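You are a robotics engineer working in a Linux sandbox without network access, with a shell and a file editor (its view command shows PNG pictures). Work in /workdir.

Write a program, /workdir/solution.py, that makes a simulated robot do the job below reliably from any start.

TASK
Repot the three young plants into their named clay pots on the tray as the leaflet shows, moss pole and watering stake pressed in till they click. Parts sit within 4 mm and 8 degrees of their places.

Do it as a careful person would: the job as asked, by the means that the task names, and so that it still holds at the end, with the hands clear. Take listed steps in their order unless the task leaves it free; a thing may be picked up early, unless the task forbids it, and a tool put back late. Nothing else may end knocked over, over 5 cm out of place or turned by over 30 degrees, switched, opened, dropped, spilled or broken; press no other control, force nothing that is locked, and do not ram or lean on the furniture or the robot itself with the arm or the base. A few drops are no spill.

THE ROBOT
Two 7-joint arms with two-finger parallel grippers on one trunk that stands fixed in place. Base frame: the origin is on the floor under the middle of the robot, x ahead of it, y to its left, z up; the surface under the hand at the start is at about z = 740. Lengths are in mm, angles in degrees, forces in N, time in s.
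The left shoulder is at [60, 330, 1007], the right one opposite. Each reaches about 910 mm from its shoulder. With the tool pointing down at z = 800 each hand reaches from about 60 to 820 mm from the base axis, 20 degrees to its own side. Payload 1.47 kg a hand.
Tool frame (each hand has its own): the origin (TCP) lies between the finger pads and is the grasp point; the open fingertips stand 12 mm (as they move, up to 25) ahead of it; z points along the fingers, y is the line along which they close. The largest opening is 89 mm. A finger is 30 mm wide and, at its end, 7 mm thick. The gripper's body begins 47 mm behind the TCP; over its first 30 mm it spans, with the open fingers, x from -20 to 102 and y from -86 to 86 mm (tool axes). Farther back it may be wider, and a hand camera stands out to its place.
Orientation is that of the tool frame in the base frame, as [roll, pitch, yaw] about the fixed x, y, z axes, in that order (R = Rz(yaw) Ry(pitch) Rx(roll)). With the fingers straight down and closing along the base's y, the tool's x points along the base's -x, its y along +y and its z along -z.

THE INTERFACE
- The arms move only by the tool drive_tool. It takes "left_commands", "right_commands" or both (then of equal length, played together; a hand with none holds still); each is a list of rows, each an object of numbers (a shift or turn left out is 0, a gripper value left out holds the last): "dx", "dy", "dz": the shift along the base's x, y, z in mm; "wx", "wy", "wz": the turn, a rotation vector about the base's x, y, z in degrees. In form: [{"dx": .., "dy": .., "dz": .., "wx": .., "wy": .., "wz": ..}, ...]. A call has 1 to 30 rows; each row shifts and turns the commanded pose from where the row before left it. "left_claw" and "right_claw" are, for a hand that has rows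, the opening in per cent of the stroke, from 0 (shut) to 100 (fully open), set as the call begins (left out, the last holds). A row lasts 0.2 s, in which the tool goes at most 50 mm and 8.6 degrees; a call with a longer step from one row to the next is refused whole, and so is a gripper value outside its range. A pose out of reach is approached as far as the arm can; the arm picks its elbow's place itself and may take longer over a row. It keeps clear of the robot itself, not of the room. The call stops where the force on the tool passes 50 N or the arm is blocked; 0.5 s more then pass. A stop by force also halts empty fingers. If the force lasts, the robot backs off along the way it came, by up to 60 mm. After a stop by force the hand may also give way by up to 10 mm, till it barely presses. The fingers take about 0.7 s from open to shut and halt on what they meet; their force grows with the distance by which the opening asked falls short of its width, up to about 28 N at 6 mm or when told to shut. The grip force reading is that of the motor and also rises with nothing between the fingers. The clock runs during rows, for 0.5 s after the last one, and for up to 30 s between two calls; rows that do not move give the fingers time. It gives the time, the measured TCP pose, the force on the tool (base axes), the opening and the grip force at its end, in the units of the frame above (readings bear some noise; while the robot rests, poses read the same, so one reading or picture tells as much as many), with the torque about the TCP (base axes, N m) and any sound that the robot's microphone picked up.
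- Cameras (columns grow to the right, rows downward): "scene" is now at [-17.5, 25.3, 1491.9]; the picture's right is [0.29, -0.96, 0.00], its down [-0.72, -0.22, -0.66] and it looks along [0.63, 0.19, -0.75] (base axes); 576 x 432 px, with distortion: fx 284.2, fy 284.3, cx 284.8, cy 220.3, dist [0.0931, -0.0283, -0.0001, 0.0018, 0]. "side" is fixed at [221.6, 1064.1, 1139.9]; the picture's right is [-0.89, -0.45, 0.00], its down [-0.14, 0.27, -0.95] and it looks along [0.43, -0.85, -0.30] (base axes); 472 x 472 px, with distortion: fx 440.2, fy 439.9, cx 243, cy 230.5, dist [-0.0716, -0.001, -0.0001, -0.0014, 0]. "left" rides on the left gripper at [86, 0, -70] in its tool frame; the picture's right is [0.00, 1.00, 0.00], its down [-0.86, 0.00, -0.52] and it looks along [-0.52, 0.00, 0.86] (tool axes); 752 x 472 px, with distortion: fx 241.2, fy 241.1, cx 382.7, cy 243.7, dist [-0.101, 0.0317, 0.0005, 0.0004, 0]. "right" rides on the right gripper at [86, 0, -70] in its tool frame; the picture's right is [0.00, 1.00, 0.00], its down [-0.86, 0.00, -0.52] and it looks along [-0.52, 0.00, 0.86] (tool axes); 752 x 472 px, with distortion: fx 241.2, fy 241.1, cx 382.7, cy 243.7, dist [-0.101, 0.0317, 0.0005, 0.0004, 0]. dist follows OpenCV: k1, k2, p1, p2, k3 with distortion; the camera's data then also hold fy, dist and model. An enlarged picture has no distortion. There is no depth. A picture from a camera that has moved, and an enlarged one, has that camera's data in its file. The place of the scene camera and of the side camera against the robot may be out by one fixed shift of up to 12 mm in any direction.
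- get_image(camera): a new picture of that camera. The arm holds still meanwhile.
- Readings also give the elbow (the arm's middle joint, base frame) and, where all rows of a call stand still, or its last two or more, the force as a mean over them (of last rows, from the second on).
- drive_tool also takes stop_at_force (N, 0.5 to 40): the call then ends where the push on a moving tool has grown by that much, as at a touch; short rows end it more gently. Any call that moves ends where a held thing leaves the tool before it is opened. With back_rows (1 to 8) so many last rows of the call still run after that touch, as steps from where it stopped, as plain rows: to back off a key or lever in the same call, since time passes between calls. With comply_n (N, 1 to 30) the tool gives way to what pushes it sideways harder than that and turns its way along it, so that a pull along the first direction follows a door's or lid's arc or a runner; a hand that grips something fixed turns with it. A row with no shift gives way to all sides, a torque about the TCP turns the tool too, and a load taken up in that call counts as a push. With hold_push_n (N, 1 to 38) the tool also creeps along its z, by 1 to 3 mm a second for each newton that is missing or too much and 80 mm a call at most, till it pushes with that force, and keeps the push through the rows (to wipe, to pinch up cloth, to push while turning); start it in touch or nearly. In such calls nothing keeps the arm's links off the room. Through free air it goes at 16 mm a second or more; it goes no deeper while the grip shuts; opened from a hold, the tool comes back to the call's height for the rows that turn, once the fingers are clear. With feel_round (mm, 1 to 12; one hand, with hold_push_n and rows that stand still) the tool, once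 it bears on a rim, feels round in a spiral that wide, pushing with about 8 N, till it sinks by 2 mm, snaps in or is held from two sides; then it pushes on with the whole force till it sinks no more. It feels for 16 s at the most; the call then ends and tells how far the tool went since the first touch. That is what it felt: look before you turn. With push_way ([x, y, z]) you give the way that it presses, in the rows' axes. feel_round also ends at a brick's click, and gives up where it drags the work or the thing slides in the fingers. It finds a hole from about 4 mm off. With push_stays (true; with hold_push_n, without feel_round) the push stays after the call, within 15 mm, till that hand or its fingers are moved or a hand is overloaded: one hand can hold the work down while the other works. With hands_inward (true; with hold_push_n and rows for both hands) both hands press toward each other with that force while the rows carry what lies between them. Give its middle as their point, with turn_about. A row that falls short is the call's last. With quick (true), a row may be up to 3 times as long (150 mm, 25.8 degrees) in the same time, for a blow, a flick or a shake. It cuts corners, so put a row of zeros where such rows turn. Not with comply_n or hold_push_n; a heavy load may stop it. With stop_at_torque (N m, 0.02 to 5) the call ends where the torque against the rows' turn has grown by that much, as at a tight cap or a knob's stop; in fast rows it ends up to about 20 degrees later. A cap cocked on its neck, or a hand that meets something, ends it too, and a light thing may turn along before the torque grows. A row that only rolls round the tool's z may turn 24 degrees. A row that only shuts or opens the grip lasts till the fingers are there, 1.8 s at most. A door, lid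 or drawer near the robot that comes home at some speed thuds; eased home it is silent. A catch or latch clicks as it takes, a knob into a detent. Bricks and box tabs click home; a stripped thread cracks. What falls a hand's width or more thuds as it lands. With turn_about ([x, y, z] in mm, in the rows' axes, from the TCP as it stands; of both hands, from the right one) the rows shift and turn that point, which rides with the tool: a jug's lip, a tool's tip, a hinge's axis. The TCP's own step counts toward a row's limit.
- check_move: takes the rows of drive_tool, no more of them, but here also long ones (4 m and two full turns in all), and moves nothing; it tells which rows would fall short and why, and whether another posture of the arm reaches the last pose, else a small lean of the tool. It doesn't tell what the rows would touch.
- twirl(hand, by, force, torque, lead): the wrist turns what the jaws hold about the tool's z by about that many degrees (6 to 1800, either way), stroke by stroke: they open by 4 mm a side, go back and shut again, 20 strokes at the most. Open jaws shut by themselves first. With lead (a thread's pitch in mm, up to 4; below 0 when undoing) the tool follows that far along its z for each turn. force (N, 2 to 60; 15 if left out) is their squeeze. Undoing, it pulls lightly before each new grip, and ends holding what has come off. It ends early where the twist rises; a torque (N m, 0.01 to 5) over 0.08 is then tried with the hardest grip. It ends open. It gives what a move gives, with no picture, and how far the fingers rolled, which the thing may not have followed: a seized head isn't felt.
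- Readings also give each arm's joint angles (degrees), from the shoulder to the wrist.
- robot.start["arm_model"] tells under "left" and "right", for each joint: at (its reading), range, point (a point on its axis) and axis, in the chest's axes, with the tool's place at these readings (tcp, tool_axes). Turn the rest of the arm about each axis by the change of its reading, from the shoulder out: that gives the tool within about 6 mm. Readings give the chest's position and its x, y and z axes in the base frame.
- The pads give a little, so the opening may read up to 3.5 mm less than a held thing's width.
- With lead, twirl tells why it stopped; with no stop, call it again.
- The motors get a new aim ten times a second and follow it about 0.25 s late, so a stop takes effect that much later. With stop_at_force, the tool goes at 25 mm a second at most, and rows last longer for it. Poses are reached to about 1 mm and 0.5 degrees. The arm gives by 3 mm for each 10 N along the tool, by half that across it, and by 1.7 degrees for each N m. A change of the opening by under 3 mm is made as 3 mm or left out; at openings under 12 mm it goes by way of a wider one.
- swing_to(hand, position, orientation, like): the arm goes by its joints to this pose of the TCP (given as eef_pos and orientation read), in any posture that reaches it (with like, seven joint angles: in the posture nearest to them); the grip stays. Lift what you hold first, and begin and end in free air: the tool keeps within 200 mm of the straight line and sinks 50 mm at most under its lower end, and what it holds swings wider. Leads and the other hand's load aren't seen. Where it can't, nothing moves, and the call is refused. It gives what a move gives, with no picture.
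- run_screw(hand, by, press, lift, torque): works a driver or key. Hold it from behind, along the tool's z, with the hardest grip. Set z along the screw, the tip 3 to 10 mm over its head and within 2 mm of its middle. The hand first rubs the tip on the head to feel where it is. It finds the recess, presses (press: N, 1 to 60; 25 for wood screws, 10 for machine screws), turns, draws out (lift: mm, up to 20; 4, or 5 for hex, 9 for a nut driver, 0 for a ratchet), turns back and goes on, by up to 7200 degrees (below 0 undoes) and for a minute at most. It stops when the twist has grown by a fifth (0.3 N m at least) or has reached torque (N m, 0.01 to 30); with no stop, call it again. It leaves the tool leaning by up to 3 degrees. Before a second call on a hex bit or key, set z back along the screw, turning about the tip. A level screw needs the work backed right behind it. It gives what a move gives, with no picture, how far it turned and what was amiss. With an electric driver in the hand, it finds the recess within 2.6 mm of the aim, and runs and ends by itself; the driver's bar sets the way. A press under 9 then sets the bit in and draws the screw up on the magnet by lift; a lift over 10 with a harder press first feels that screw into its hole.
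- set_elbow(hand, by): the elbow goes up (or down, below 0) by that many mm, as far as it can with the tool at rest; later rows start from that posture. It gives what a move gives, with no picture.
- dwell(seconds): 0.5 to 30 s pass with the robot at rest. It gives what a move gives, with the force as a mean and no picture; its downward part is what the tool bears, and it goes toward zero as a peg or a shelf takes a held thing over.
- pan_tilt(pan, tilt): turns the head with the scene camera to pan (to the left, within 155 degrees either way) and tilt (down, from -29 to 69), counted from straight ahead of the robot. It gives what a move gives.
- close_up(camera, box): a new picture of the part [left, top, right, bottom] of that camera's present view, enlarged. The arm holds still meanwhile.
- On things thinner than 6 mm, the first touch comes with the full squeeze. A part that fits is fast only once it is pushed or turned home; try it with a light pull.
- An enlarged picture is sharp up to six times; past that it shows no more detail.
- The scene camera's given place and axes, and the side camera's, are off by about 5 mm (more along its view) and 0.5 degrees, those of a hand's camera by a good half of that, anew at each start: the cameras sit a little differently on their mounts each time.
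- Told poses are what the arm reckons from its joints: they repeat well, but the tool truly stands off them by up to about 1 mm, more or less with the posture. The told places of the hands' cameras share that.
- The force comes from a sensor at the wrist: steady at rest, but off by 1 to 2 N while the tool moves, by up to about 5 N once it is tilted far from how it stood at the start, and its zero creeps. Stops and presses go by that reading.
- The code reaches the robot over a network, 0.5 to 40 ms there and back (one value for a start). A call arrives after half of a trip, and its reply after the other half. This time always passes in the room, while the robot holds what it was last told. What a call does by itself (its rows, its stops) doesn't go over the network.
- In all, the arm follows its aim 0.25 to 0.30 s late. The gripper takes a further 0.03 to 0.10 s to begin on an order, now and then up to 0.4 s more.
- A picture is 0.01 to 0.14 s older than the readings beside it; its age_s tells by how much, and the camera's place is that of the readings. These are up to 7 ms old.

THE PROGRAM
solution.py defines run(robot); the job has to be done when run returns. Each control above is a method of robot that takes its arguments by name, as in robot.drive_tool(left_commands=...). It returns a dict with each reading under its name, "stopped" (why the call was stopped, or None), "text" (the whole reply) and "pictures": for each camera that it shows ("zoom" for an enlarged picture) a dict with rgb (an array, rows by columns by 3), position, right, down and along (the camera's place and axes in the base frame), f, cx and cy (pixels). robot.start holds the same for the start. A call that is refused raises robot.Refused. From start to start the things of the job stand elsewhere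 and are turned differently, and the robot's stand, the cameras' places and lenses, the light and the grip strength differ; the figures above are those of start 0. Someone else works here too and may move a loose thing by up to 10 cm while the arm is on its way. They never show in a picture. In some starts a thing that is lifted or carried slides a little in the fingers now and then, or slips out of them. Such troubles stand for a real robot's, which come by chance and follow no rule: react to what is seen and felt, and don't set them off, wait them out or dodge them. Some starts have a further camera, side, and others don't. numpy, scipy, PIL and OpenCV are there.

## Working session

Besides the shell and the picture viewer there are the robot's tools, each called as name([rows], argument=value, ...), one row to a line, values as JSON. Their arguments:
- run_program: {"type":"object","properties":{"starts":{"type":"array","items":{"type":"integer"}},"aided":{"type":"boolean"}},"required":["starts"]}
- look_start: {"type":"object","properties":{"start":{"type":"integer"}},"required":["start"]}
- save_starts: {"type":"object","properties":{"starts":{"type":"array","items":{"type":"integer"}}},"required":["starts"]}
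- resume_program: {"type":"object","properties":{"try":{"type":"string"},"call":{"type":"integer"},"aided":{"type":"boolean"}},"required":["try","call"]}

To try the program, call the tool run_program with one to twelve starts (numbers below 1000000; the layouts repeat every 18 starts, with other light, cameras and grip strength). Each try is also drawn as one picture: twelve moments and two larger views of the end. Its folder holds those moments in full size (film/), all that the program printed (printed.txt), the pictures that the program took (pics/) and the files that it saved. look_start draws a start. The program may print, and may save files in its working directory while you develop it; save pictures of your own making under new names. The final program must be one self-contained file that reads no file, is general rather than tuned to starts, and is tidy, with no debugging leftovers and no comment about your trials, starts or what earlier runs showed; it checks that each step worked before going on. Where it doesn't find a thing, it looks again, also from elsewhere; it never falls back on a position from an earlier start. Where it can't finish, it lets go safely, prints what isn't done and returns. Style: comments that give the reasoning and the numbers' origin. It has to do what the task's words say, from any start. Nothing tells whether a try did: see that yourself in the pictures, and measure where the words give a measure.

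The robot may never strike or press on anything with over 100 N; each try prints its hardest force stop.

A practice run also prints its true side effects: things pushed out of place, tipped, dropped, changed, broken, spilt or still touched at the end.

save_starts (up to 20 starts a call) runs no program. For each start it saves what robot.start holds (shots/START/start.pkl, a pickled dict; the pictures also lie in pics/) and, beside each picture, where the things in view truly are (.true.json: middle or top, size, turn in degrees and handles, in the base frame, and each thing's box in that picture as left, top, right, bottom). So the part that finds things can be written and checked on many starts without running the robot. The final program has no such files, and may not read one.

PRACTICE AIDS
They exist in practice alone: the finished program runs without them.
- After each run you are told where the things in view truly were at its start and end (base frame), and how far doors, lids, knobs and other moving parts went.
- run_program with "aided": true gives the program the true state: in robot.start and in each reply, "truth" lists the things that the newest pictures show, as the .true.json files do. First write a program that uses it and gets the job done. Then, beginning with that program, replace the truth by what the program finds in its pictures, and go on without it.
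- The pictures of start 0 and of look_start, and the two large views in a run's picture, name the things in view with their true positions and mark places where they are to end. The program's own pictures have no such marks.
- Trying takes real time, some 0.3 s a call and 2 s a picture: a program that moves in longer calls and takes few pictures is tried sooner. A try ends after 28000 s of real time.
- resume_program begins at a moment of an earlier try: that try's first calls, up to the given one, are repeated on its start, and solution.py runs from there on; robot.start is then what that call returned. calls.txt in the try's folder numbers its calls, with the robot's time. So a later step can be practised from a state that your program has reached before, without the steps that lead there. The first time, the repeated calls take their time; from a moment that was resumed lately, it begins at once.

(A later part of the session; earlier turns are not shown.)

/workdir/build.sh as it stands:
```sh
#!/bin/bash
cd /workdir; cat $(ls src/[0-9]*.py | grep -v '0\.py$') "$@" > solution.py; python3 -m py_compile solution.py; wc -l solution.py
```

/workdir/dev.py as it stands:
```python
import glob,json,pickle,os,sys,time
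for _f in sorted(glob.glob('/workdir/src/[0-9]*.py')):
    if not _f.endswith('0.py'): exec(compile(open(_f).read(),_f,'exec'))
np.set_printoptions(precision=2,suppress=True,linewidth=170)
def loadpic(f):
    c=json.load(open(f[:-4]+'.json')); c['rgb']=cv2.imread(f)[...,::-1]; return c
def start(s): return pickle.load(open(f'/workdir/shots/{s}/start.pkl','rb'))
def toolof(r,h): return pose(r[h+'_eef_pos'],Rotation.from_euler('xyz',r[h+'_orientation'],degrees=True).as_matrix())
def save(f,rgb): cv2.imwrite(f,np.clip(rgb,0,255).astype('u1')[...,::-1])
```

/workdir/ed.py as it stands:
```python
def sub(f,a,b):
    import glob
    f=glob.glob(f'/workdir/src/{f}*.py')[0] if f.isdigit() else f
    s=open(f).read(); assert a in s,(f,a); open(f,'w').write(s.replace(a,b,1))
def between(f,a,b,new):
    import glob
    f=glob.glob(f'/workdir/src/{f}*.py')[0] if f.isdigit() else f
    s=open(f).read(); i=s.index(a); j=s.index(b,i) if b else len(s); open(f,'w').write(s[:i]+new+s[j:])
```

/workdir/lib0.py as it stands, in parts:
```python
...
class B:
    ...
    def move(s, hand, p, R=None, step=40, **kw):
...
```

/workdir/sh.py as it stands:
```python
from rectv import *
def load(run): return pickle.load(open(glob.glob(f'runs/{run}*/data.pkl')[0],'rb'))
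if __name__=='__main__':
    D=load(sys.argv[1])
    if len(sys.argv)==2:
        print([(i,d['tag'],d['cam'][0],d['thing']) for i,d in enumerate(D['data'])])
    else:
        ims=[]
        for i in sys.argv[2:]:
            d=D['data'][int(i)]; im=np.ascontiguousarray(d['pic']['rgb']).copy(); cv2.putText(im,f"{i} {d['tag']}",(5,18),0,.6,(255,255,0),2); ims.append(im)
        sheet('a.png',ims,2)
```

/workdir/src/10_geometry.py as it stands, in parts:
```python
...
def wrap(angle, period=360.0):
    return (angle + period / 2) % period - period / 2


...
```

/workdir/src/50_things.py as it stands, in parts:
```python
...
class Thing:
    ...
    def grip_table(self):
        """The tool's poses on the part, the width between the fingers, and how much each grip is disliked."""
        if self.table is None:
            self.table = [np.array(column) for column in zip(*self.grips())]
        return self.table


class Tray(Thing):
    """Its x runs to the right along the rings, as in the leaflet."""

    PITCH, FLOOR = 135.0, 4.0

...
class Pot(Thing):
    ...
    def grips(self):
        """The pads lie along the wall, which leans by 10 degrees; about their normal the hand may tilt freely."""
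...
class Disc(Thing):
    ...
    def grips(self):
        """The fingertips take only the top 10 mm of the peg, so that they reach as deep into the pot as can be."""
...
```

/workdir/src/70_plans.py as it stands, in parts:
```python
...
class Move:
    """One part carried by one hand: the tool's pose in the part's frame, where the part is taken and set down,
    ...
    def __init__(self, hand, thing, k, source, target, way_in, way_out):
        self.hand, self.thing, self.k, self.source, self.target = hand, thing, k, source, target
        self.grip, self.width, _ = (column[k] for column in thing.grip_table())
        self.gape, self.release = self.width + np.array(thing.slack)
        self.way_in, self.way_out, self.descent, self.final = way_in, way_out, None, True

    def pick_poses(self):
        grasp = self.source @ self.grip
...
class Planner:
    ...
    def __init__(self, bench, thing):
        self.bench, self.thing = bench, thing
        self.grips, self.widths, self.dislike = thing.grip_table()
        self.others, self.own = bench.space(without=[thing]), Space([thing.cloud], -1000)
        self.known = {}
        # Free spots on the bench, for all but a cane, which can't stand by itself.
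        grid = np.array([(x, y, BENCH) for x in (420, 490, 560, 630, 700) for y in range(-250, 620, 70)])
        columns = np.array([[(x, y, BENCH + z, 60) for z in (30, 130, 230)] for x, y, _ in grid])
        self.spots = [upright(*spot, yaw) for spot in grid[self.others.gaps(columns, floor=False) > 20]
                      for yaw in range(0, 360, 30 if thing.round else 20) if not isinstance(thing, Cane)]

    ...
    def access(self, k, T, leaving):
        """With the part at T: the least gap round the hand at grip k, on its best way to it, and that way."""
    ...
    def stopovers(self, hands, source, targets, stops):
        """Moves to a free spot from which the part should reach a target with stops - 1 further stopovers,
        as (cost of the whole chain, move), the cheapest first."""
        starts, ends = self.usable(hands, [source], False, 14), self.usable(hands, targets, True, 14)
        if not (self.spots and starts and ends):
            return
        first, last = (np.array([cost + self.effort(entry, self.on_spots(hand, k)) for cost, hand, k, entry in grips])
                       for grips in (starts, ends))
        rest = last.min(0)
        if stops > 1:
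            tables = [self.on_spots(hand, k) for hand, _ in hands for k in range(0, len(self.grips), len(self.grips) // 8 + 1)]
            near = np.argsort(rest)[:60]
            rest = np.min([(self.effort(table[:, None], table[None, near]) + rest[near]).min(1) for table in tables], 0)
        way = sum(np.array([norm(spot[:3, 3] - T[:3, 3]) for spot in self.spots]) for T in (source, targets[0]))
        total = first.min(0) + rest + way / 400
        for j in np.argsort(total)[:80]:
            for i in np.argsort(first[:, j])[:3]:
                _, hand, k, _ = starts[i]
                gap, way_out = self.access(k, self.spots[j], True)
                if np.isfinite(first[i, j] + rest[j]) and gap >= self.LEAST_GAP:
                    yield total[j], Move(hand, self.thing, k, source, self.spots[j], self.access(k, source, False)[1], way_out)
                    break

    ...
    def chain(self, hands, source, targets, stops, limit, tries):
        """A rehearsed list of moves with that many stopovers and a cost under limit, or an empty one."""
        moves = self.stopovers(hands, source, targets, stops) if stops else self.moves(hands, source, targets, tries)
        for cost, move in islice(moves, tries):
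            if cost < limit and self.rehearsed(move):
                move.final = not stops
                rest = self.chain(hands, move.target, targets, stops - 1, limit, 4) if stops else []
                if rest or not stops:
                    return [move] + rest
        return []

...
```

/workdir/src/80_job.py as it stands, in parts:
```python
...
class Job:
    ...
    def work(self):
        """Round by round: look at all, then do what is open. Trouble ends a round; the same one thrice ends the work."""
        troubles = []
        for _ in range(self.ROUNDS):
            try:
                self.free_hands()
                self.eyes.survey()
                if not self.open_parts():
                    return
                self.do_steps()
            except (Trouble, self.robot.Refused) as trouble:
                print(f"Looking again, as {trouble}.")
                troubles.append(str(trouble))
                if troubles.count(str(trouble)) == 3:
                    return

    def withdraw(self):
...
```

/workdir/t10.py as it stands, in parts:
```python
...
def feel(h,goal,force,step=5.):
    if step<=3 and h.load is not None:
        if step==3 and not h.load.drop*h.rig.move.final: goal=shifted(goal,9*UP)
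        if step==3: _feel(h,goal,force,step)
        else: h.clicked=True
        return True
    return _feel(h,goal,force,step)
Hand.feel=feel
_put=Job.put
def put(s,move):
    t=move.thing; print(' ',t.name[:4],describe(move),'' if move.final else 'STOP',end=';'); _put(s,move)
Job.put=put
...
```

```bash
cd /workdir && python3 - <<'EOF'
from ed import *
sub('70','''        self.known = {}
''','''        # What has been worked out already, and the picks that no way leads down to.
        self.known, self.cut_off = {}, set()
''')
sub('70','''        self.way_in, self.way_out, self.descent, self.final = way_in, way_out, None, True
''','''        self.way_in, self.way_out, self.descent, self.final = way_in, way_out, None, True
        self.pick = (hand, k, source.tobytes())
''')
sub('70','''                if np.isfinite(first[i, j] + rest[j]) and gap >= self.LEAST_GAP:
                    yield total[j], Move(hand, self.thing, k, source, self.spots[j], self.access(k, source, False)[1], way_out)
                    break''','''                move = Move(hand, self.thing, k, source, self.spots[j], self.access(k, source, False)[1], way_out)
                if np.isfinite(first[i, j] + rest[j]) and gap >= self.LEAST_GAP and move.pick not in self.cut_off:
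                    yield first[i, j] + rest[j], move
                    break''')
sub('70','''        total = first.min(0) + rest + way / 400
        for j in np.argsort(total)[:80]:''','''        rest = rest + way / 400
        for j in np.argsort(first.min(0) + rest)[:80]:''')
sub('70','''                return True
        return False

    def renewed''','''                return True
        if move.descent is None:
            self.cut_off.add(move.pick)
        return False

    def renewed''')
sub('70','''        for cost, move in islice(moves, tries):''','''        for cost, move in islice((entry for entry in moves if entry[1].pick not in self.cut_off), tries):''')
sub('80','''                troubles.append(str(trouble))
''','''                troubles.append(str(trouble))
                if self.move is not None:
                    self.move.thing.shun(self.move.k)
''')
sub('50','''        return self.table

''','''        return self.table

    def shun(self, k):
        """After trouble with a grip, another is tried first."""
        self.grip_table()[2][k] += 8

''')
sub('50',"self.table = [np.array(column) for column in zip(*self.grips())]","self.table = [np.array(column, float) for column in zip(*self.grips())]")
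EOF
grep -n "self.move" src/*.py | cut -c1-150; python3 t10.py 14 2>&1 | cut -c1-400
```

```text
src/70_plans.py:249:        moves = self.stopovers(hands, source, targets, stops) if stops else self.moves(hands, source, targets, tries)
src/80_job.py:14:        self.move, self.fast = None, set()
src/80_job.py:69:        hand, thing, self.move = move.hand, move.thing, move
src/80_job.py:219:                self.put_back(self.move)
src/80_job.py:221:                self.back_out(hand, self.move.gape)
src/80_job.py:303:                if self.move is not None:
src/80_job.py:304:                    self.move.thing.shun(self.move.k)
start 14  terr L-60/10 ;  crea L30/10 ;  slat L-150/10 ;  drai L0/8 ;  drai L0/8 ;  drai L-30/16 ;  elep L-81/60 ;  mone R-60/40 STOP;  mone L45/75 ;  mons R-40/60 STOP;  mons L-40/60 STOP;  mons L45/85 ;  moss L45/45 ;  wate L45/15 ;All three plants are repotted.
   cpu 97 t 464
```

```bash
cd /workdir && ./build.sh log_tail.py
```

```text
2086 solution.py
```

run_program(starts=[1,6,14,28], aided=true)

```text
start 1: the program ran to its end; ended at 815 s after 438 calls; force stops 0; side effects: none; picture: runs/027_start1/film.png
truly, at the start (base frame, mm): windowsill tray middle [728.0, 67.0, 750.0], turned -89.0 degrees; terracotta windowsill pot middle [740.0, 418.0, 790.0], turned -91.0 degrees; drain disc middle [550.0, 157.0, 755.0], turned 18.0 degrees; young monstera middle [797.0, -236.0, 861.0], turned 24.0 degrees; cream windowsill pot middle [482.0, 494.0, 790.0], turned 152.0 degrees; drain disc middle [586.0, 14.0, 755.0], turned -6.0 degrees; young money tree middle [692.0, -284.0, 856.0], turned 24.0 degrees; slate windowsill pot middle [418.0, 184.0, 790.0], turned -19.0 degrees; drain disc middle [386.0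, -42.0, 755.0], turned -78.0 degrees; young elephant ear middle [587.0, -330.0, 872.0], turned 24.0 degrees; moss pole middle [589.0, -92.0, 857.0], turned -93.0 degrees; watering stake middle [529.0, -88.0, 808.0], turned -93.0 degrees; cane block middle [559.0, -90.0, 759.0], turned -93.0 degrees; nursery pack middle [688.0, -275.0, 777.0], turned -66.0 degrees
truly, at the end (base frame, mm): windowsill tray middle [728.0, 67.0, 750.0], turned -89.0 degrees; terracotta windowsill pot middle [725.0, 203.0, 794.0], turned -90.0 degrees; drain disc middle [724.0, 206.0, 764.0], turned 33.0 degrees; young monstera middle [715.0, 205.0, 869.0], turned -84.0 degrees; cream windowsill pot middle [727.0, 67.0, 794.0], turned 92.0 degrees; drain disc middle [725.0, 65.0, 764.0], turned -11.0 degrees; young money tree middle [714.0, 69.0, 865.0], turned -102.0 degrees; slate windowsill pot middle [731.0, -68.0, 794.0], turned -92.0 degrees; drain disc middle [731.0, -65.0, 764.0], turned -57.0 degrees; young elephant ear middle [734.0, -74.0, 881.0], turned 24.0 degrees; moss pole middle [745.0, 207.0, 908.0], turned -71.0 degrees; watering stake middle [722.0, -46.0, 861.0], turned -59.0 degrees
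Looking again, as the left arm fell short.
Looking again, as the right arm fell short.
Looking again, as the right arm fell short.
Looking again, as the right arm fell short.
Not in place: watering stake.

start 6: the program ran to its end; ended at 871 s after 446 calls; force stops 0; side effects: none; picture: runs/027_start6/film.png
truly, at the start (base frame, mm): windowsill tray middle [708.0, 133.0, 750.0], turned -90.0 degrees; terracotta windowsill pot middle [708.0, 437.0, 790.0], turned 170.0 degrees; drain disc middle [379.0, 15.0, 755.0], turned -104.0 degrees; young monstera middle [682.0, -172.0, 861.0], turned 6.0 degrees; cream windowsill pot middle [439.0, 461.0, 790.0], turned 96.0 degrees; drain disc middle [557.0, 98.0, 755.0], turned 175.0 degrees; young money tree middle [568.0, -186.0, 856.0], turned 6.0 degrees; slate windowsill pot middle [523.0, 264.0, 790.0], turned 46.0 degrees; drain disc middle [860.0, -30.0, 755.0], turned 93.0 degrees; young elephant ear middle [453.0, -197.0, 872.0], turned 6.0 degrees; moss pole middle [586.0, -40.0, 857.0], turned -99.0 degrees; watering stake middle [527.0, -31.0, 808.0], turned -99.0 degrees; nursery pack middle [567.0, -176.0, 777.0], turned -84.0 degrees; cane block middle [556.0, -36.0, 759.0], turned -99.0 degrees
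truly, at the end (base frame, mm): windowsill tray middle [708.0, 133.0, 750.0], turned -90.0 degrees; terracotta windowsill pot middle [708.0, 270.0, 794.0], turned 89.0 degrees; drain disc middle [708.0, 136.0, 764.0], turned -90.0 degrees; young monstera middle [699.0, 270.0, 869.0], turned -87.0 degrees; cream windowsill pot middle [708.0, 135.0, 794.0], turned 90.0 degrees; drain disc middle [709.0, 271.0, 764.0], turned -178.0 degrees; young money tree middle [698.0, 136.0, 865.0], turned -90.0 degrees; slate windowsill pot middle [708.0, 0.0, 794.0], turned 91.0 degrees; drain disc middle [709.0, 0.0, 764.0], turned 91.0 degrees; young elephant ear middle [712.0, -8.0, 881.0], turned 20.0 degrees; moss pole middle [730.0, 271.0, 909.0], turned -87.0 degrees; watering stake middle [527.0, -31.0, 808.0], turned -99.0 degrees
Looking again, as no free way to carry the monstera.
Looking again, as the left arm fell short.
Looking again, as the left arm fell short.
Looking again, as the left arm fell short.
Not in place: moss pole, watering stake.

start 14: the program ran to its end; ended at 702 s after 369 calls; force stops 0; side effects: none; picture: runs/027_start14/film.png
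truly, at the start (base frame, mm): windowsill tray middle [732.0, 227.0, 750.0], turned -94.0 degrees; terracotta windowsill pot middle [732.0, 550.0, 790.0], turned 111.0 degrees; drain disc middle [560.0, 333.0, 755.0], turned 58.0 degrees; young monstera middle [776.0, -90.0, 861.0], turned 20.0 degrees; cream windowsill pot middle [532.0, 650.0, 790.0], turned 7.0 degrees; drain disc middle [572.0, 142.0, 755.0], turned -51.0 degrees; young money tree middle [669.0, -130.0, 856.0], turned 20.0 degrees; slate windowsill pot middle [511.0, 481.0, 790.0], turned 98.0 degrees; drain disc middle [421.0, 128.0, 755.0], turned 77.0 degrees; young elephant ear middle [560.0, -167.0, 872.0], turned 20.0 degrees; moss pole middle [572.0, 45.0, 857.0], turned -89.0 degrees; watering stake middle [512.0, 44.0, 808.0], turned -89.0 degrees; cane block middle [542.0, 44.0, 759.0], turned -89.0 degrees; nursery pack middle [665.0, -120.0, 777.0], turned -70.0 degrees; cedar slat middle [525.0, -415.0, 750.0], turned -88.0 degrees; cedar slat middle [577.0, -419.0, 750.0], turned -91.0 degrees
truly, at the end (base frame, mm): windowsill tray middle [732.0, 227.0, 750.0], turned -94.0 degrees; terracotta windowsill pot middle [739.0, 363.0, 794.0], turned 87.0 degrees; drain disc middle [738.0, 365.0, 764.0], turned 61.0 degrees; young monstera middle [731.0, 366.0, 869.0], turned -91.0 degrees; cream windowsill pot middle [731.0, 228.0, 794.0], turned -95.0 degrees; drain disc middle [731.0, 230.0, 764.0], turned -33.0 degrees; young money tree middle [722.0, 227.0, 865.0], turned -94.0 degrees; slate windowsill pot middle [722.0, 93.0, 794.0], turned 86.0 degrees; drain disc middle [724.0, 95.0, 764.0], turned 46.0 degrees; young elephant ear middle [726.0, 85.0, 881.0], turned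 7.0 degrees; moss pole middle [761.0, 365.0, 908.0], turned -62.0 degrees; watering stake middle [722.0, 116.0, 859.0], turned -76.0 degrees
All three plants are repotted.

start 28: the program ran to its end; ended at 779 s after 394 calls; force stops 0; side effects: none; picture: runs/027_start28/film.png
truly, at the start (base frame, mm): windowsill tray middle [720.0, 230.0, 750.0], turned -90.0 degrees; terracotta windowsill pot middle [686.0, 597.0, 790.0], turned -163.0 degrees; drain disc middle [378.0, 94.0, 755.0], turned 63.0 degrees; young monstera middle [819.0, -67.0, 861.0], turned 1.0 degrees; cream windowsill pot middle [454.0, 592.0, 790.0], turned -64.0 degrees; drain disc middle [611.0, 211.0, 755.0], turned -171.0 degrees; young money tree middle [704.0, -70.0, 856.0], turned 1.0 degrees; slate windowsill pot middle [479.0, 304.0, 790.0], turned -84.0 degrees; drain disc middle [491.0, 165.0, 755.0], turned 123.0 degrees; young elephant ear middle [589.0, -71.0, 872.0], turned 1.0 degrees; moss pole middle [591.0, 46.0, 857.0], turned -89.0 degrees; watering stake middle [531.0, 44.0, 808.0], turned -89.0 degrees; cane block middle [561.0, 45.0, 759.0], turned -89.0 degrees; cedar slat middle [525.0, -415.0, 750.0], turned -88.0 degrees; cedar slat middle [577.0, -419.0, 750.0], turned -91.0 degrees; nursery pack middle [704.0, -60.0, 777.0], turned -89.0 degrees
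truly, at the end (base frame, mm): windowsill tray middle [720.0, 230.0, 750.0], turned -90.0 degrees; terracotta windowsill pot middle [719.0, 365.0, 794.0], turned -91.0 degrees; drain disc middle [720.0, 98.0, 764.0], turned 30.0 degrees; young monstera middle [711.0, 367.0, 869.0], turned -88.0 degrees; cream windowsill pot middle [721.0, 232.0, 794.0], turned -89.0 degrees; drain disc middle [720.0, 364.0, 764.0], turned -179.0 degrees; young money tree middle [711.0, 232.0, 865.0], turned -90.0 degrees; slate windowsill pot middle [720.0, 97.0, 794.0], turned -88.0 degrees; drain disc middle [721.0, 232.0, 764.0], turned 118.0 degrees; young elephant ear middle [723.0, 88.0, 881.0], turned 20.0 degrees; moss pole middle [742.0, 368.0, 909.0], turned -58.0 degrees; watering stake middle [531.0, 44.0, 808.0], turned -89.0 degrees
Looking again, as the left arm fell short.
Looking again, as the left arm fell short.
Looking again, as the left arm fell short.
Not in place: moss pole, watering stake.
```

```bash
cd /workdir; cut -c1-190 runs/027_start28/log.txt | tail -75
```

```text
    entry p56 monstera ev 173 moved [-1.3 -1.8] y-1 err [1 1 0] y-1
    grasp p57 monstera ev 85 moved [-0.3 -0.4] y0 err [0 0 0] y-1
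  lifted c229 t448 op 28.8 gf 27.5
    load SLID [3.  5.4 3.5] [ 2.7  0.9 -3.8] err [4 4 4] y-1 TILT 4
    feel 4.0 stop short [0.7 0.5 7.2] F [-0.1 -1.5 -3.2] c234
    out p59 monstera ev 196 moved [ 6.  -1.4] y4 err [0 2 0] y-1
--- monstera left az -90 tilt 45 t STOPOVER [420. 240.] c239 t464
    entry p60 monstera ev 234 moved [ 0.7 -0.6] y1 err [1 1 0] y0
    grasp p61 monstera ev 207 moved [-0.1 -0.8] y-0 err [1 0 0] y0
  lifted c252 t487 op 16.8 gf 28.0
    load  err [ 0 -5  4] y0 TILT 3
    feel 4.0 stop short [ 0.4 -0.1 11.9] F [ 0.  -0.4  0.2] c257
    out p63 monstera ev 231 moved [-0.7  0.9] y-0 err [-1  1  0] y0
--- monstera left az 44 tilt 85 t final c260 t504
    entry p64 monstera ev 267 moved [ 0.2 -0.8] y0 err [0 0 0] y0
    grasp p65 monstera ev 152 moved [-0.1  0.5] y-0 err [-1  1  0] y0
  lifted c270 t523 op 32.0 gf 28.1
    near p66 terracotta p ev 0 moved [0. 0.] y0 err [1 0 0] y1
    near p66 tray ev 39 moved [ 0.1 -0.6] y0 err [0 0 0] y0
    load SLID [1.3 7.9 1.1] [-0.   0.3 -3.5] err [-5 -7  3] y-1 TILT 4
    near p67 terracotta p ev 0 moved [0. 0.] y0 err [1 0 0] y1
    near p67 tray ev 51 moved [ 0.1 -0.1] y-0 err [0 0 0] y0
    load  err [ 0 -1  0] y-1
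    feel 4.0 stop short [0.5 0.3 8.2] F [0.8 1.1 0. ] c276
    out p68 monstera ev 221 moved [-1.6  0.8] y1 err [0 1 0] y-1
--- moss pole left az -45 tilt 45  final c281 t543
    entry p69 moss pole ev 93 moved [-5.1  1.7] y-0 err [-4  2  0] y0
    grasp p70 moss pole ev 93 moved [ 3.6 -3.1] y-0 err [-1 -1  0] y0
  lifted c293 t563 op 24.8 gf 27.8
    near p71 monstera ev 0 moved [0. 0.] y0 err [0 1 0] y-1
    near p71 tray ev 0 moved [0. 0.] y0 err [0 0 0] y0
    load SLID [ 2.6 -0.5  4.3] [ 0.  0. -0.] err [ 1 -1 -4] y0
    near p72 monstera ev 78 moved [-0.4 -0.6] y-0 err [-1  0  0] y-1
    load  err [ 0  0 -5] y0
    feel 4.0 stop short [-0.2  0.4  5.5] F [0.4 0.1 1.3] c302
    feel 17.0 free short [ 0.7 -0.4 13.2] F [-0.6 -0.3 14.1] c303
    out p73 moss pole ev 62 moved [-0.7 -0.3] y-0 err [ 2 -1 -1] y0
    feel 4.0 stop short [ 0.7 -0.1 11. ] F [0.  0.3 1.5] c312
    feel 17.0 free short [ 0.9  0.4 13.1] F [ 0.2  0.3 14.1] c313
!!! TROUBLE the left arm fell short c314 t604
=== survey c314 t604
   c325 t623 open [12, 13] [[720, 230], [706, -56], [562, 46], [720, 365], [721, 232], [719, 98], [720, 366], [722, 233], [720, 98], [718, 366], [722, 232], [720, 97], [743, 367], [532, 45],
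--- moss pole left az 14 tilt 45  final c325 t623
    entry p77 moss pole ev 52 moved [-2.   1.6] y0 err [ 0  0 -1] y0
    grasp p78 moss pole ev 46 moved [0.7 0.4] y0 err [ 1  1 -1] y0
  lifted c335 t652 op 24.8 gf 28.3
    near p79 monstera ev 0 moved [0. 0.] y0 err [-1 -1  0] y-2
    near p79 tray ev 0 moved [0. 0.] y0 err [0 0 0] y0
    load  err [ 0  0 -2] y0
    near p80 monstera ev 79 moved [-0.4 -0.2] y2 err [-1 -1  0] y0
    load  err [ 0  1 -1] y0
    feel 4.0 stop short [-0.3  0.2  8.9] F [0.2 0.6 1.5] c342
    feel 17.0 free short [ 1.4 -0.8 13.3] F [-0.7  0.6 13.7] c343
    out p81 moss pole ev 49 moved [-7.6 -4.2] y-0 err [-7 -3 -1] y0
    feel 4.0 stop short [ 0.3  0.1 10.8] F [0.2 0.3 0.9] c350
    feel 17.0 free short [ 0.9 -2.1 13.1] F [-0.5 -0.3 14.1] c351
!!! TROUBLE the left arm fell short c352 t686
=== survey c352 t686
   c363 t702 open [12, 13] [[720, 230], [706, -56], [562, 46], [720, 365], [721, 232], [719, 98], [720, 366], [722, 233], [720, 98], [718, 366], [722, 232], [720, 97], [735, 364], [532, 45],
--- moss pole left az -59 tilt 45  final c363 t702
    entry p85 moss pole ev 73 moved [7.7 2.4] y0 err [ 1 -1 -1] y0
    grasp p86 moss pole ev 73 moved [0.1 0.3] y0 err [ 1 -1 -1] y0
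  lifted c373 t735 op 24.4 gf 28.2
    near p87 monstera ev 0 moved [0. 0.] y0 err [-2 -1  0] y1
    near p87 tray ev 0 moved [0. 0.] y0 err [0 0 0] y0
    load SLID [ 4.6 -0.3  3.9] [ 0.  0. -0.] err [ 1 -2 -6] y0
    near p88 monstera ev 72 moved [0.7 0.2] y-3 err [-2 -1  0] y-2
    load  err [ 1  0 -6] y0
    feel 4.0 stop short [1.  0.1 4.5] F [0.2 0.3 1. ] c382
    feel 17.0 free short [ 0.8  0.4 13. ] F [-0.9 -0.1 14.5] c383
    out p89 moss pole ev 60 moved [-0.2 -1.4] y-0 err [ 3 -2 -1] y0
    feel 4.0 stop short [ 0.9  0.1 10.7] F [0.  0.5 1. ] c390
    feel 17.0 free short [ 0.  -0.3 13.4] F [ 0.3  0.  14.5] c391
!!! TROUBLE the left arm fell short c392 t772
END c394 t778 cpu 113
```

```bash
cd /workdir && python3 - <<'EOF'
from sh import *
D=load('027_start28')
for c in (302,303,304,312,313,314):
    r=D['calls'][c-1]; print(c,r['args'],r['stopped'],'\n',r['text'][:900],'\n')
EOF
```

```text
302 {'stop_at_force': 4.0} stopped in row 19 (left hand): the force on the tool changed by as much as was asked; the commanded pose now lies on the row's line, as far along as the tool got 
 t: 583.5
left_eef_pos: [735.9, 369.7, 1010.2]
left_orientation: [179.4, 45.2, 150.3]
left_contact_force: [0.4, 0.1, 1.3]
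left_ft_torque: [0.01, 0.06, -0.07]
left_opening: 24.8
left_grasp_force: 27.8
left_joint angles: [-12.1, 18.4, 4.7, 100.9, 49.4, 32.1, 106.2]
left_elbow: [200.1, 356.1, 1267.9]
right_eef_pos: [221.0, -799.7, 1129.9]
right_orientation: [159.8, 0.1, 25.0]
right_contact_force: [-0.7, 0.7, 0.8]
right_ft_torque: [-0.07, -0.07, 0.0]
right_opening: 60.8
right_grasp_force: 0.1
right_joint angles: [-38.4, -14.0, -29.3, 109.5, -6.6, 62.6, -91.1]
right_elbow: [23.0, -334.0, 1302.0]
left joints allow a turn about the tool's z of: [350.0, -70.0]
chest position: [-0.1, 0.0, 1007.1]
chest axes: [[1.0, 0.0, 0.0], [0.0, 1.0, 0.0], [0.0, 0.0, 1.0]]
head pan, tilt: [12.0, 48.0]
stopped in row 19 (left hand): the force on the tool changed by as much as was asked; the commanded pose now li 

303 {'stop_at_force': 17.0} None 
 t: 586.3
left_eef_pos: [736.6, 369.3, 1009.4]
left_orientation: [178.8, 45.8, 149.9]
left_contact_force: [-0.6, -0.3, 14.1]
left_ft_torque: [-0.05, 0.16, -0.06]
left_opening: 24.8
left_grasp_force: 27.8
left_joint angles: [-12.3, 18.5, 5.1, 101.2, 50.6, 31.3, 104.7]
left_elbow: [200.1, 356.1, 1267.9]
right_eef_pos: [220.6, -799.9, 1129.8]
right_orientation: [159.8, 0.1, 25.0]
right_contact_force: [-0.4, 0.8, 1.1]
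right_ft_torque: [-0.06, -0.03, -0.02]
right_opening: 60.8
right_grasp_force: 0.1
right_joint angles: [-38.4, -14.0, -29.3, 109.5, -6.6, 62.6, -91.1]
right_elbow: [23.0, -334.0, 1302.0]
left joints allow a turn about the tool's z of: [350.0, -70.0]
chest position: [-0.4, -0.2, 1007.1]
chest axes: [[1.0, 0.0, 0.0004], [0.0, 1.0, 0.0002], [-0.0004, -0.0002, 1.0]]
head pan, tilt: [12.0, 48.0] 

304 {'left_claw': 39.189189189189186} None 
 t: 588.1
left_eef_pos: [736.1, 369.2, 1009.8]
left_orientation: [178.9, 45.7, 149.9]
left_contact_force: [0.2, 0.2, 0.0]
left_mean force: [0.21, 0.07, 0.46]
left_ft_torque: [0.01, 0.0, -0.07]
left_opening: 34.4
left_grasp_force: 0.0
left_joint angles: [-12.2, 18.3, 5.0, 101.3, 50.6, 31.4, 104.9]
left_elbow: [199.1, 354.9, 1268.9]
right_eef_pos: [221.0, -799.7, 1129.9]
right_orientation: [159.8, 0.1, 25.0]
right_contact_force: [-0.3, 0.6, 0.9]
right_mean force: [-0.43, 0.65, 0.93]
right_ft_torque: [-0.04, -0.02, -0.02]
right_opening: 60.8
right_grasp_force: 0.1
right_joint angles: [-38.4, -14.0, -29.3, 109.5, -6.6, 62.6, -91.1]
right_elbow: [23.0, -334.0, 1302.0]
left joints allow a turn about the tool's z of: [350.0, -70.0]
chest position: [-0.1, 0.0, 1007.1]
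chest axes: [[1.0, 0.0, 0.0], [0.0, 1.0, 0.0], [0.0, 0.0, 1.0]]
head pan, tilt: [12.0, 48.0] 

312 {'stop_at_force': 4.0} stopped in row 7 (left hand): the force on the tool changed by as much as was asked; the commanded pose now lies on the row's line, as far along as the tool got 
 t: 600.8
left_eef_pos: [736.9, 370.7, 1048.6]
left_orientation: [-179.6, 44.5, 151.0]
left_contact_force: [0.0, 0.3, 1.5]
left_ft_torque: [0.01, 0.01, -0.06]
left_opening: 0.0
left_grasp_force: 21.9
left_joint angles: [-11.4, 16.9, 2.8, 97.1, 44.4, 37.4, 112.7]
left_elbow: [193.0, 354.1, 1272.1]
right_eef_pos: [221.0, -799.7, 1129.8]
right_orientation: [159.8, 0.1, 25.0]
right_contact_force: [-0.5, 0.7, 1.0]
right_ft_torque: [-0.05, -0.04, -0.01]
right_opening: 60.8
right_grasp_force: 0.1
right_joint angles: [-38.4, -14.0, -29.3, 109.5, -6.6, 62.6, -91.1]
right_elbow: [23.0, -334.0, 1302.0]
left joints allow a turn about the tool's z of: [350.0, -60.0]
chest position: [-0.1, 0.0, 1007.1]
chest axes: [[1.0, 0.0, 0.0], [0.0, 1.0, 0.0], [0.0, 0.0, 1.0]]
head pan, tilt: [12.0, 48.0]
stopped in row 7 (left hand): the force on the tool changed by as much as was asked; the commanded pose now li 

313 {'stop_at_force': 17.0} None 
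 t: 603.6
left_eef_pos: [737.8, 371.1, 1047.7]
left_orientation: [179.5, 45.6, 150.5]
left_contact_force: [0.2, 0.3, 14.1]
left_ft_torque: [-0.08, -0.06, -0.08]
left_opening: 0.0
left_grasp_force: 22.1
left_joint angles: [-11.6, 16.8, 3.3, 97.8, 46.0, 35.9, 110.8]
left_elbow: [193.0, 354.1, 1272.1]
right_eef_pos: [220.6, -799.9, 1129.8]
right_orientation: [159.8, 0.1, 25.0]
right_contact_force: [-0.6, 0.7, 0.9]
right_ft_torque: [-0.05, -0.05, -0.01]
right_opening: 60.8
right_grasp_force: 0.0
right_joint angles: [-38.4, -14.0, -29.3, 109.5, -6.6, 62.6, -91.1]
right_elbow: [23.0, -334.0, 1302.0]
left joints allow a turn about the tool's z of: [350.0, -60.0]
chest position: [-0.4, -0.2, 1007.1]
chest axes: [[1.0, 0.0, 0.0003], [0.0, 1.0, 0.0002], [-0.0003, -0.0002, 1.0]]
head pan, tilt: [12.0, 48.0] 

314 {} None 
 t: 604.8
left_eef_pos: [734.8, 371.5, 1048.3]
left_orientation: [-179.1, 43.7, 151.0]
left_contact_force: [0.6, 0.4, 5.1]
left_ft_torque: [0.0, 0.0, -0.1]
left_opening: 0.0
left_grasp_force: 22.7
left_joint angles: [-11.3, 16.9, 2.4, 96.7, 43.3, 38.6, 113.5]
left_elbow: [193.0, 354.1, 1272.1]
right_eef_pos: [220.9, -799.7, 1129.8]
right_orientation: [159.8, 0.1, 25.0]
right_contact_force: [-0.3, 0.7, 0.9]
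right_ft_torque: [-0.05, -0.02, -0.02]
right_opening: 60.8
right_grasp_force: 0.1
right_joint angles: [-38.4, -14.0, -29.3, 109.5, -6.6, 62.6, -91.1]
right_elbow: [23.0, -334.0, 1302.0]
left joints allow a turn about the tool's z of: [350.0, -60.0]
chest position: [-0.2, 0.0, 1007.1]
chest axes: [[1.0, 0.0, 0.0001], [0.0, 1.0, 0.0], [-0.0001, 0.0, 1.0]]
head pan, tilt: [12.0, 48.0] 
```

```bash
cd /workdir && grep -n -A14 -E '^--- (moss|water)' runs/027_start14/log.txt | cut -c1-150; grep -B12 TROUBLE runs/027_start1/log.txt | cut -c1-150 | head -60
```

```text
128:--- moss pole left az -45 tilt 45  final c293 t566
129-    entry p70 moss pole ev 93 moved [-6.9  0. ] y-0 err [-5  4  0] y0
130-    grasp p71 moss pole ev 93 moved [ 5.  -4.5] y0 err [0 0 0] y0
131-  lifted c305 t587 op 24.5 gf 28.0
132-    near p72 monstera ev 0 moved [0. 0.] y0 err [-3  0  0] y-1
133-    near p72 tray ev 0 moved [0. 0.] y0 err [-2  1  0] y0
134-    load SLID [ 3.1 -0.9  5.5] [ 0.1  0.  -0.1] err [ 1 -1 -6] y0
135-    near p73 monstera ev 64 moved [0.3 1.5] y3 err [-3  2  0] y2
136-    load  err [ 1 -1 -6] y0
137-    feel 4.0 stop short [ 0.8 -0.3  4.1] F [-1.   0.5  2.3] c313
138-   HEARD ['heard: snap'] 314
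139-    feel 17.0 free short [ 1.8 -1.  12. ] F [-0.2  0.3 14.5] c314
140-    out p74 moss pole ev 44 moved [-8.7  2. ] y-0 err [-2  0  0] y0
141:--- watering stake left az -45 tilt 15 t final c319 t616
142-    entry p75 watering sta ev 79 moved [-1.2 -3.5] y0 err [1 0 0] y0
143-    grasp p76 watering sta ev 85 moved [-0.5 -0.2] y-0 err [0 0 0] y0
144-  lifted c330 t634 op 27.6 gf 27.3
145-    near p77 elephant ear ev 235 moved [1.5 0.6] y0 err [2 2 0] y0
146-    load  err [-1  1  1] y0 TILT 3
147-    near p78 elephant ear ev 209 moved [-0.4  0. ] y-0 err [1 2 0] y-1
148-    load  err [-1  1  1] y0 TILT 3
149-    feel 4.0 stop short [-0.  -0.5 36.4] F [-0.9  0.2 -0.7] c336
150-    near p79 elephant ear ev 236 moved [ 0.9 -0.3] y-2 err [1 1 0] y0
151-    load  err [-1  2  1] y0 TILT 4
152-    feel 4.0 stop short [-0.1  0.3 36.2] F [-0.9  0.3 -0.3] c340
153-    near p80 elephant ear ev 213 moved [ 1.2 -0.2] y-1 err [1 1 0] y0
154-    load  err [-1  3  0] y0 TILT 3
155-    feel 4.0 stop short [-0.6 -0.  40.3] F [-0.8  0.5  1. ] c345
    grasp p67 watering sta ev 83 moved [ 4.9 -2.1] y-0 err [ 5 -2  0] y0
  lifted c293 t548 op 27.5 gf 28.2
    near p68 elephant ear ev 247 moved [-1.3  0.4] y-0 err [-1  0  0] y1
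    load SLID [ 6.1 -0.2 -1.6] [ 0.  0. -0.] err [-1  0  1] y0
    near p69 elephant ear ev 201 moved [ 0.5 -0.3] y-0 err [-1 -1  0] y1
    load  err [-2  0  1] y0
    feel 4.0 stop short [-0.4  0.4 11.1] F [-1.1  0.  -0.4] c301
    feel 17.0 free short [ 0.5  0.  13.7] F [-3.   1.8 12.8] c302
    feel 4.0 stop short [ 2.7 -0.4 -4.7] F [-1.3 -0.4  0.2] c304
    out p70 watering sta ev 83 moved [ 4.4 -1.1] y-0 err [ 3  0 -1] y0
    feel 4.0 stop short [ 0.4 -0.2 10.8] F [-1.  -0.1  0. ] c311
    feel 17.0 free short [ 1.3 -1.3 13.2] F [-1.1  0.  11.5] c312
!!! TROUBLE the left arm fell short c313 t581
--
    entry p74 watering sta ev 83 moved [-1.7 -0.4] y0 err [ 2 -1 -1] y0
    grasp p75 watering sta ev 83 moved [ 1.  -0.5] y-0 err [ 3 -1 -1] y0
  lifted c332 t623 op 27.5 gf 28.2
    near p76 elephant ear ev 255 moved [ 0.5 -0.4] y-1 err [-1  0  0] y0
    load SLID [ 1.5  0.2 -2.2] [ 0.  0. -0.] err [0 0 0] y0
    near p77 elephant ear ev 200 moved [ 0.2 -0.2] y0 err [-1  0  0] y0
    load  err [0 0 0] y0
    feel 4.0 stop short [-0.8  0.5 10.3] F [0.1 0.  1.2] c340
    feel 17.0 free short [ 1.3  1.3 13.2] F [-2.1 -0.7 14. ] c341
    out p78 watering sta ev 83 moved [ 1.4 -2.1] y0 err [ 3  0 -1] y0
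    feel 4.0 stop short [ 1.1  0.6 10.1] F [0.  0.3 1.4] c348
    feel 17.0 free short [ 0.7  0.6 13.2] F [ 0.1  0.2 14.2] c349
!!! TROUBLE the right arm fell short c350 t653
--
    entry p82 watering sta ev 83 moved [-1.4 -0.5] y-0 err [ 2 -1 -1] y0
    grasp p83 watering sta ev 83 moved [ 8.7 -2.9] y0 err [11 -4 -1] y0
  lifted c373 t700 op 27.2 gf 27.8
    near p84 elephant ear ev 241 moved [-0.3  1.6] y3 err [-1  0  0] y0
    load SLID [ 9.1  0.2 -4.2] [ 0.  0. -0.] err [ 1 -1  0] y0
    near p85 elephant ear ev 205 moved [-0.4 -0.2] y-0 err [-1 -1  0] y0
    load  err [1 0 0] y0
    feel 4.0 stop short [ 0.2  0.6 10.4] F [0.2 0.3 1.2] c381
    feel 17.0 free short [ 1.1  1.1 13.4] F [-1.3 -0.7 13.3] c382
    out p86 watering sta ev 83 moved [ 2.8 -2.2] y-0 err [ 3  0 -1] y0
    feel 4.0 stop short [ 0.9  0.7 10. ] F [-0.2  0.3  1.2] c391
    feel 17.0 free short [ 1.4  0.7 13.3] F [ 0.1  0.  14.1] c392
!!! TROUBLE the right arm fell short c393 t732
--
    grasp p91 watering sta ev 83 moved [10.6 -2.6] y-0 err [13 -4 -1] y0
  lifted c415 t778 op 27.5 gf 28.1
    near p92 elephant ear ev 188 moved [-0.1  1.4] y-0 err [-1  0  0] y0
    load SLID [ 5.9  0.  -4.8] [ 0.  0. -0.] err [ 5 -2  1] y0
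    near p93 elephant ear ev 154 moved [-0.1  0.1] y0 err [-1  0  0] y1
    load SLID [ 3.4 -0.2 -2.3] [ 0.  0. -0.] err [ 1 -1  1] y0 TILT 2
    feel 4.0 stop short [ 0.1  0.5 10.5] F [0.  0.4 1.2] c423
    feel 17.0 free short [ 1.5  0.5 13.2] F [-1.8 -0.3 14. ] c424
    feel 4.0 stop short [ 8.3 -4.8 -0.3] F [-0.4  0.8  1. ] c426
    out p94 watering sta ev 83 moved [-1.5 -1.7] y0 err [ 1 -2 -1] y0
    feel 4.0 stop short [-0.  -0.5 10.2] F [-0.4  0.4  1.4] c433
    feel 17.0 free short [ 1.4  1.5 13.1] F [-0.7 -0.2 14.7] c434
!!! TROUBLE the right arm fell short c435 t809
```

```bash
cd /workdir && grep -n -i -E "hold_push|stop_at_force|def press" exp_tail.py truth_tail.py collect_tail.py src_old*/8* | cut -c1-220 | head -30; grep -l -i snap runs/*/printed.txt | head -20
```

```text
src_old1/80_job.py:118:    def press(self, hand, seat):
src_old2/80_job.py:118:    def press(self, hand, seat):
src_old3/80_job.py:118:    def press(self, hand, seat):
src_old4/80_job.py:143:    def press(hand):
runs/022_start2/printed.txt
```

```bash
cd /workdir && sed -n 155,200p runs/027_start14/log.txt | cut -c1-150
```

```text
    feel 4.0 stop short [-0.6 -0.  40.3] F [-0.8  0.5  1. ] c345
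    near p81 elephant ear ev 172 moved [ 0.2 -0.2] y0 err [1 1 0] y0
    load  err [-1  1  1] y0 TILT 3
    feel 4.0 stop short [-0.4 -0.2 39.9] F [-0.7  0.2  0.5] c349
    near p82 elephant ear ev 220 moved [0.1 0.2] y-1 err [1 1 0] y0
    load  err [-1  2  0] y0 TILT 3
    feel 4.0 stop short [ 0.2  0.  10. ] F [-0.8  0.   0.8] c353
   HEARD ['heard: snap'] 354
    feel 17.0 free short [ 1.2 -0.7 12.3] F [-2.5  0.8 14. ] c354
    out p83 watering sta ev 80 moved [ 1.9 -1.7] y0 err [1 1 0] y0
=== survey c357 t671
   c368 t687 open [] [[730, 228], [667, -114], [544, 48], [740, 363], [731, 230], [722, 94], [740, 365], [731, 233], [722, 96], [739, 365], [731, 227]
END c369 t702 cpu 124
```

```bash
cd /workdir && sed -n 100,140p src_old3/80_job.py | cut -c1-200; grep -n -A12 "def press" src_old3/65* | head -30; grep -B6 -A3 -i snap runs/022_start2/printed.txt | cut -c1-200 | head -50; grep -n -i "press" truth_tail.py exp_tail.py collect_tail.py | cut -c1-200
```

```text
        self.eyes.near_put(hand)
        if isinstance(thing, Cane) and final:
            self.press(hand, seat)
        elif isinstance(thing, Plant) and final:
            self.thread(hand, seat)
        elif thing.drop and final:
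            hand.feel(seat, 3.0)
        else:
            hand.feel(shifted(seat, -4 * UP), 5.0, 3.0)
        self.eyes.seated(hand, seat)
        hand.load = None
        hand.set_claw(move.release)
        thing.T = upright(*thing.at[:2], move.target[2, 3] - final * thing.drop, yaw_of(thing.T))
        out = hand.tool @ pose(move.way_out)
        hand.feel(Leg(hand.tool, out).at([0.3])[0], 6.0)
        hand.glide(out)
        self.eyes.after_put(hand, thing)

    def press(self, hand, seat):
        hand.feel(shifted(seat, -6 * UP), 3.0, 3.0)
        hand.heard.clear()
        for force in (10, 13, 16, 19, 22, 26):
            self.eyes.seated(hand, seat)
            hand.feel(shifted(hand.tool, -20 * UP), force, 1.5)
            if hand.heard:
                break

    def thread(self, hand, seat):
        for aside in [np.zeros(3), *ring(4.0, 0, 6), *ring(7.5, 0, 10)]:
            hand.glide(shifted(seat, aside + 29 * UP))
            hand.feel(shifted(seat, aside + 16 * UP), 3.0, 3.0)
            self.eyes.seated(hand, seat)
            if hand.tool[2, 3] < seat[2, 3] + 18:
                break
        hand.feel(shifted(seat, -4 * UP), 5.0, 3.0)

    def set_aside(self):
        bench = self.bench
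        hands = [(hand, 0) for hand in self.hands]
        for disc in bench.discs:
            now = [pot.T for pot in bench.pots]
12 [694.8, 89.5, 913.9] [0.3, 0.3, 0.6] stopped in row 10 (left hand): the force on the tool changed by as much as was asked; the commanded pose now lies on the row's line, as far along as the tool go
    ["left joints allow a turn about the tool's z of: [200.0, -200.0]", "stopped in row 10 (left hand): the force on the tool changed by as much as was asked; the commanded pose now lies on the row's 
16 [695.4, 89.9, 912.9] [0.8, -0.3, -0.1] stopped in row 12 (left hand): the force on the tool changed by as much as was asked; the commanded pose now lies on the row's line, as far along as the tool 
    ["left joints allow a turn about the tool's z of: [200.0, -200.0]", 'heard: snap', "stopped in row 12 (left hand): the force on the tool changed by as much as was asked; the commanded pose now lie
22 [695.4, 90.4, 912.6] [0.3, 0.0, 0.9] stopped in row 14 (left hand): the force on the tool changed by as much as was asked; the commanded pose now lies on the row's line, as far along as the tool go
    ["left joints allow a turn about the tool's z of: [200.0, -200.0]", "stopped in row 14 (left hand): the force on the tool changed by as much as was asked; the commanded pose now lies on the row's 
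30 [697.0, 89.2, 912.2] [-4.9, 3.1, 23.0] None [('watering stake', [699.0, 89.0, 859.0], [797.0, 921.0])] {}
```

```bash
cd /workdir && cat > hist.py <<'EOF'
from sh import *
D=load(sys.argv[1]); last={}
for i,d in enumerate(D['data']):
    out=[]
    for t in d['truth']:
        n=t['name']
        for key in ('monstera','money','ear','terracotta w','cream w','slate w','tray','pole','stake'):
            if key in n and 'cedar' not in n:
                v=np.r_[t['centre'],t['yaw'],t['tilt']]
                if v[2]<925 and abs(v[0]-720)<60 and v[1]>-120 and (key not in last or np.abs(wrap(v-last[key])).max()>=2): out.append(f"{key[:5]} {v.astype(int).tolist()}"); last[key]=v
    if out and i>=int(sys.argv[2]): print(i,'c%d'%d['call'],d['tag'],d['thing'],d['cam'][0],'|',' '.join(out))
EOF
python3 hist.py 027_start1 40 | cut -c1-200; echo; python3 hist.py 027_start14 40 | cut -c1-200
```

```text
41 c153 near 11 l | ear [725, 85, 918, 17, 0]
42 c157 out 11 l | ear [725, 84, 881, 17, 0]
50 c199 near 10 l | money [721, 231, 901, -94, 0]
51 c205 out 10 l | money [722, 227, 865, -94, 0]
63 c267 near 9 l | monst [732, 366, 908, -92, 1]
64 c273 out 9 l | monst [731, 366, 869, -92, 0]
68 c287 near 9 l | monst [733, 364, 906, -94, 0]
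69 c293 out 9 l | monst [733, 364, 869, -94, 0]
74 c319 out 12 l | monst [731, 366, 869, -91, 0] pole [761, 365, 908, -62, 0]
78 c334 near 13 l | stake [718, 115, 903, -73, 3]
79 c338 near 13 l | ear [726, 84, 881, 15, 0] stake [719, 114, 905, -73, 4]
80 c342 near 13 l | stake [721, 113, 905, -75, 3]
81 c347 near 13 l | stake [726, 114, 903, -77, 3]
82 c351 near 13 l | ear [727, 84, 881, 13, 0] stake [723, 117, 904, -76, 3]
83 c357 out 13 l | ear [726, 85, 881, 7, 0] stake [722, 116, 859, -76, 0]

41 c153 near 11 l | ear [725, 85, 918, 17, 0]
42 c157 out 11 l | ear [725, 84, 881, 17, 0]
50 c199 near 10 l | money [721, 231, 901, -94, 0]
51 c205 out 10 l | money [722, 227, 865, -94, 0]
63 c267 near 9 l | monst [732, 366, 908, -92, 1]
64 c273 out 9 l | monst [731, 366, 869, -92, 0]
68 c287 near 9 l | monst [733, 364, 906, -94, 0]
69 c293 out 9 l | monst [733, 364, 869, -94, 0]
74 c319 out 12 l | monst [731, 366, 869, -91, 0] pole [761, 365, 908, -62, 0]
78 c334 near 13 l | stake [718, 115, 903, -73, 3]
79 c338 near 13 l | ear [726, 84, 881, 15, 0] stake [719, 114, 905, -73, 4]
80 c342 near 13 l | stake [721, 113, 905, -75, 3]
81 c347 near 13 l | stake [726, 114, 903, -77, 3]
82 c351 near 13 l | ear [727, 84, 881, 13, 0] stake [723, 117, 904, -76, 3]
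83 c357 out 13 l | ear [726, 85, 881, 7, 0] stake [722, 116, 859, -76, 0]
```

```bash
cd /workdir && sed -i "s#glob.glob(f'runs/{run}\*/data.pkl')\[0\]#sorted(glob.glob(f'runs/{run}*/data.pkl'),key=len)[0]#" sh.py && python3 hist.py 027_start1 38 | cut -c1-200; sed -n '/--- money tree left/,/--- moss/p' runs/027_start1/log.txt | cut -c1-140
```

```text
41 c160 near 11 l | ear [734, -77, 916, 20, 0]
42 c166 out 11 l | ear [734, -78, 881, 20, 0]
50 c203 near 10 l | money [717, 68, 900, -90, 0]
51 c208 out 10 l | money [717, 68, 865, -90, 0]
59 c247 near 9 l | monst [717, 202, 904, -88, 0]
60 c255 out 9 l | monst [717, 203, 869, -88, 0]
65 c282 out 12 l | monst [715, 205, 869, -84, 0] pole [745, 207, 908, -71, 0]
69 c298 near 13 l | stake [724, -49, 903, -89, 0]
70 c307 out 13 l | stake [725, -50, 861, -89, 0]
77 c337 near 13 r | stake [723, -50, 902, -76, 0]
78 c344 out 13 r | ear [735, -77, 881, 22, 0] stake [723, -49, 861, -77, 0]
85 c378 near 13 r | stake [722, -49, 903, -55, 0]
86 c387 out 13 r | money [714, 69, 865, -102, 0] stake [723, -49, 861, -60, 0]
87 c399 over 13 l | stake [723, -48, 861, -58, 0]
93 c420 near 13 r | stake [718, -45, 904, -58, 2]
94 c429 out 13 r | ear [734, -75, 881, 24, 0] stake [721, -46, 861, -58, 0]
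--- money tree left az 45 tilt 74 t final c186 t349
    entry p47 money tree ev 252 moved [ 2.1 -1.1] y1 err [ 1 -2  0] y1
    grasp p48 money tree ev 0 moved [0. 0.] y0 err [ 1 -2  0] y1
  lifted c199 t371 op 17.9 gf 27.8
    near p49 cream pot ev 0 moved [0. 0.] y0 err [1 1 0] y0
    near p49 tray ev 0 moved [0. 0.] y0 err [0 0 0] y0
    load  err [ 1 -2  0] y1
    near p50 cream pot ev 0 moved [0. 0.] y0 err [1 1 0] y0
    near p50 tray ev 0 moved [0. 0.] y0 err [0 0 0] y0
    load  err [ 2 -1  0] y1
    feel 4.0 stop short [0.8 0.3 8.8] F [-0.1  2.6 -1.6] c205
    out p51 money tree ev 229 moved [-1.   0.7] y-2 err [ 2 -1  0] y-1
--- monstera right az -40 tilt 60 t STOPOVER [ 420. -250.] c208 t389
    entry p52 monstera ev 355 moved [-5.   2.4] y-1 err [-1  0  0] y-1
    grasp p53 monstera ev 272 moved [ 0.4 -0.3] y1 err [ 0 -1  0] y-1
  lifted c222 t416 op 32.6 gf 27.8
    load  err [-1  0  0] y-1
    feel 4.0 stop short [-0.5 -0.8  9.1] F [-0.4 -0.3  0.8] c227
    out p55 monstera ev 375 moved [ 0.4 -0. ] y-1 err [-1 -1  0] y-1
--- monstera left az 2 tilt 84 t final c230 t431
    entry p56 monstera ev 269 moved [ 0.1 -0.6] y0 err [ 0 -1  0] y-1
    grasp p57 monstera ev 191 moved [0.1 0.4] y0 err [ 0 -1  0] y0
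  lifted c242 t456 op 24.3 gf 28.0
    near p58 terracotta p ev 0 moved [0. 0.] y0 err [1 0 0] y0
    near p58 tray ev 0 moved [0. 0.] y0 err [0 0 0] y0
    load SLID [3.  4.5 5.4] [-0.3  3.2 -2.9] err [-5 -6  6] y0 TILT 4
    near p59 terracotta p ev 0 moved [0. 0.] y0 err [1 0 0] y0
    near p59 tray ev 0 moved [0. 0.] y0 err [0 0 0] y0
    load  err [0 0 1] y-1
    feel 4.0 stop short [ 0.2  0.2 10. ] F [ 0.4  3.6 -1. ] c250
    out p60 monstera ev 237 moved [-0.3 -0.4] y-1 err [ 0 -1  0] y-1
--- moss pole left az -59 tilt 45  final c255 t479
```

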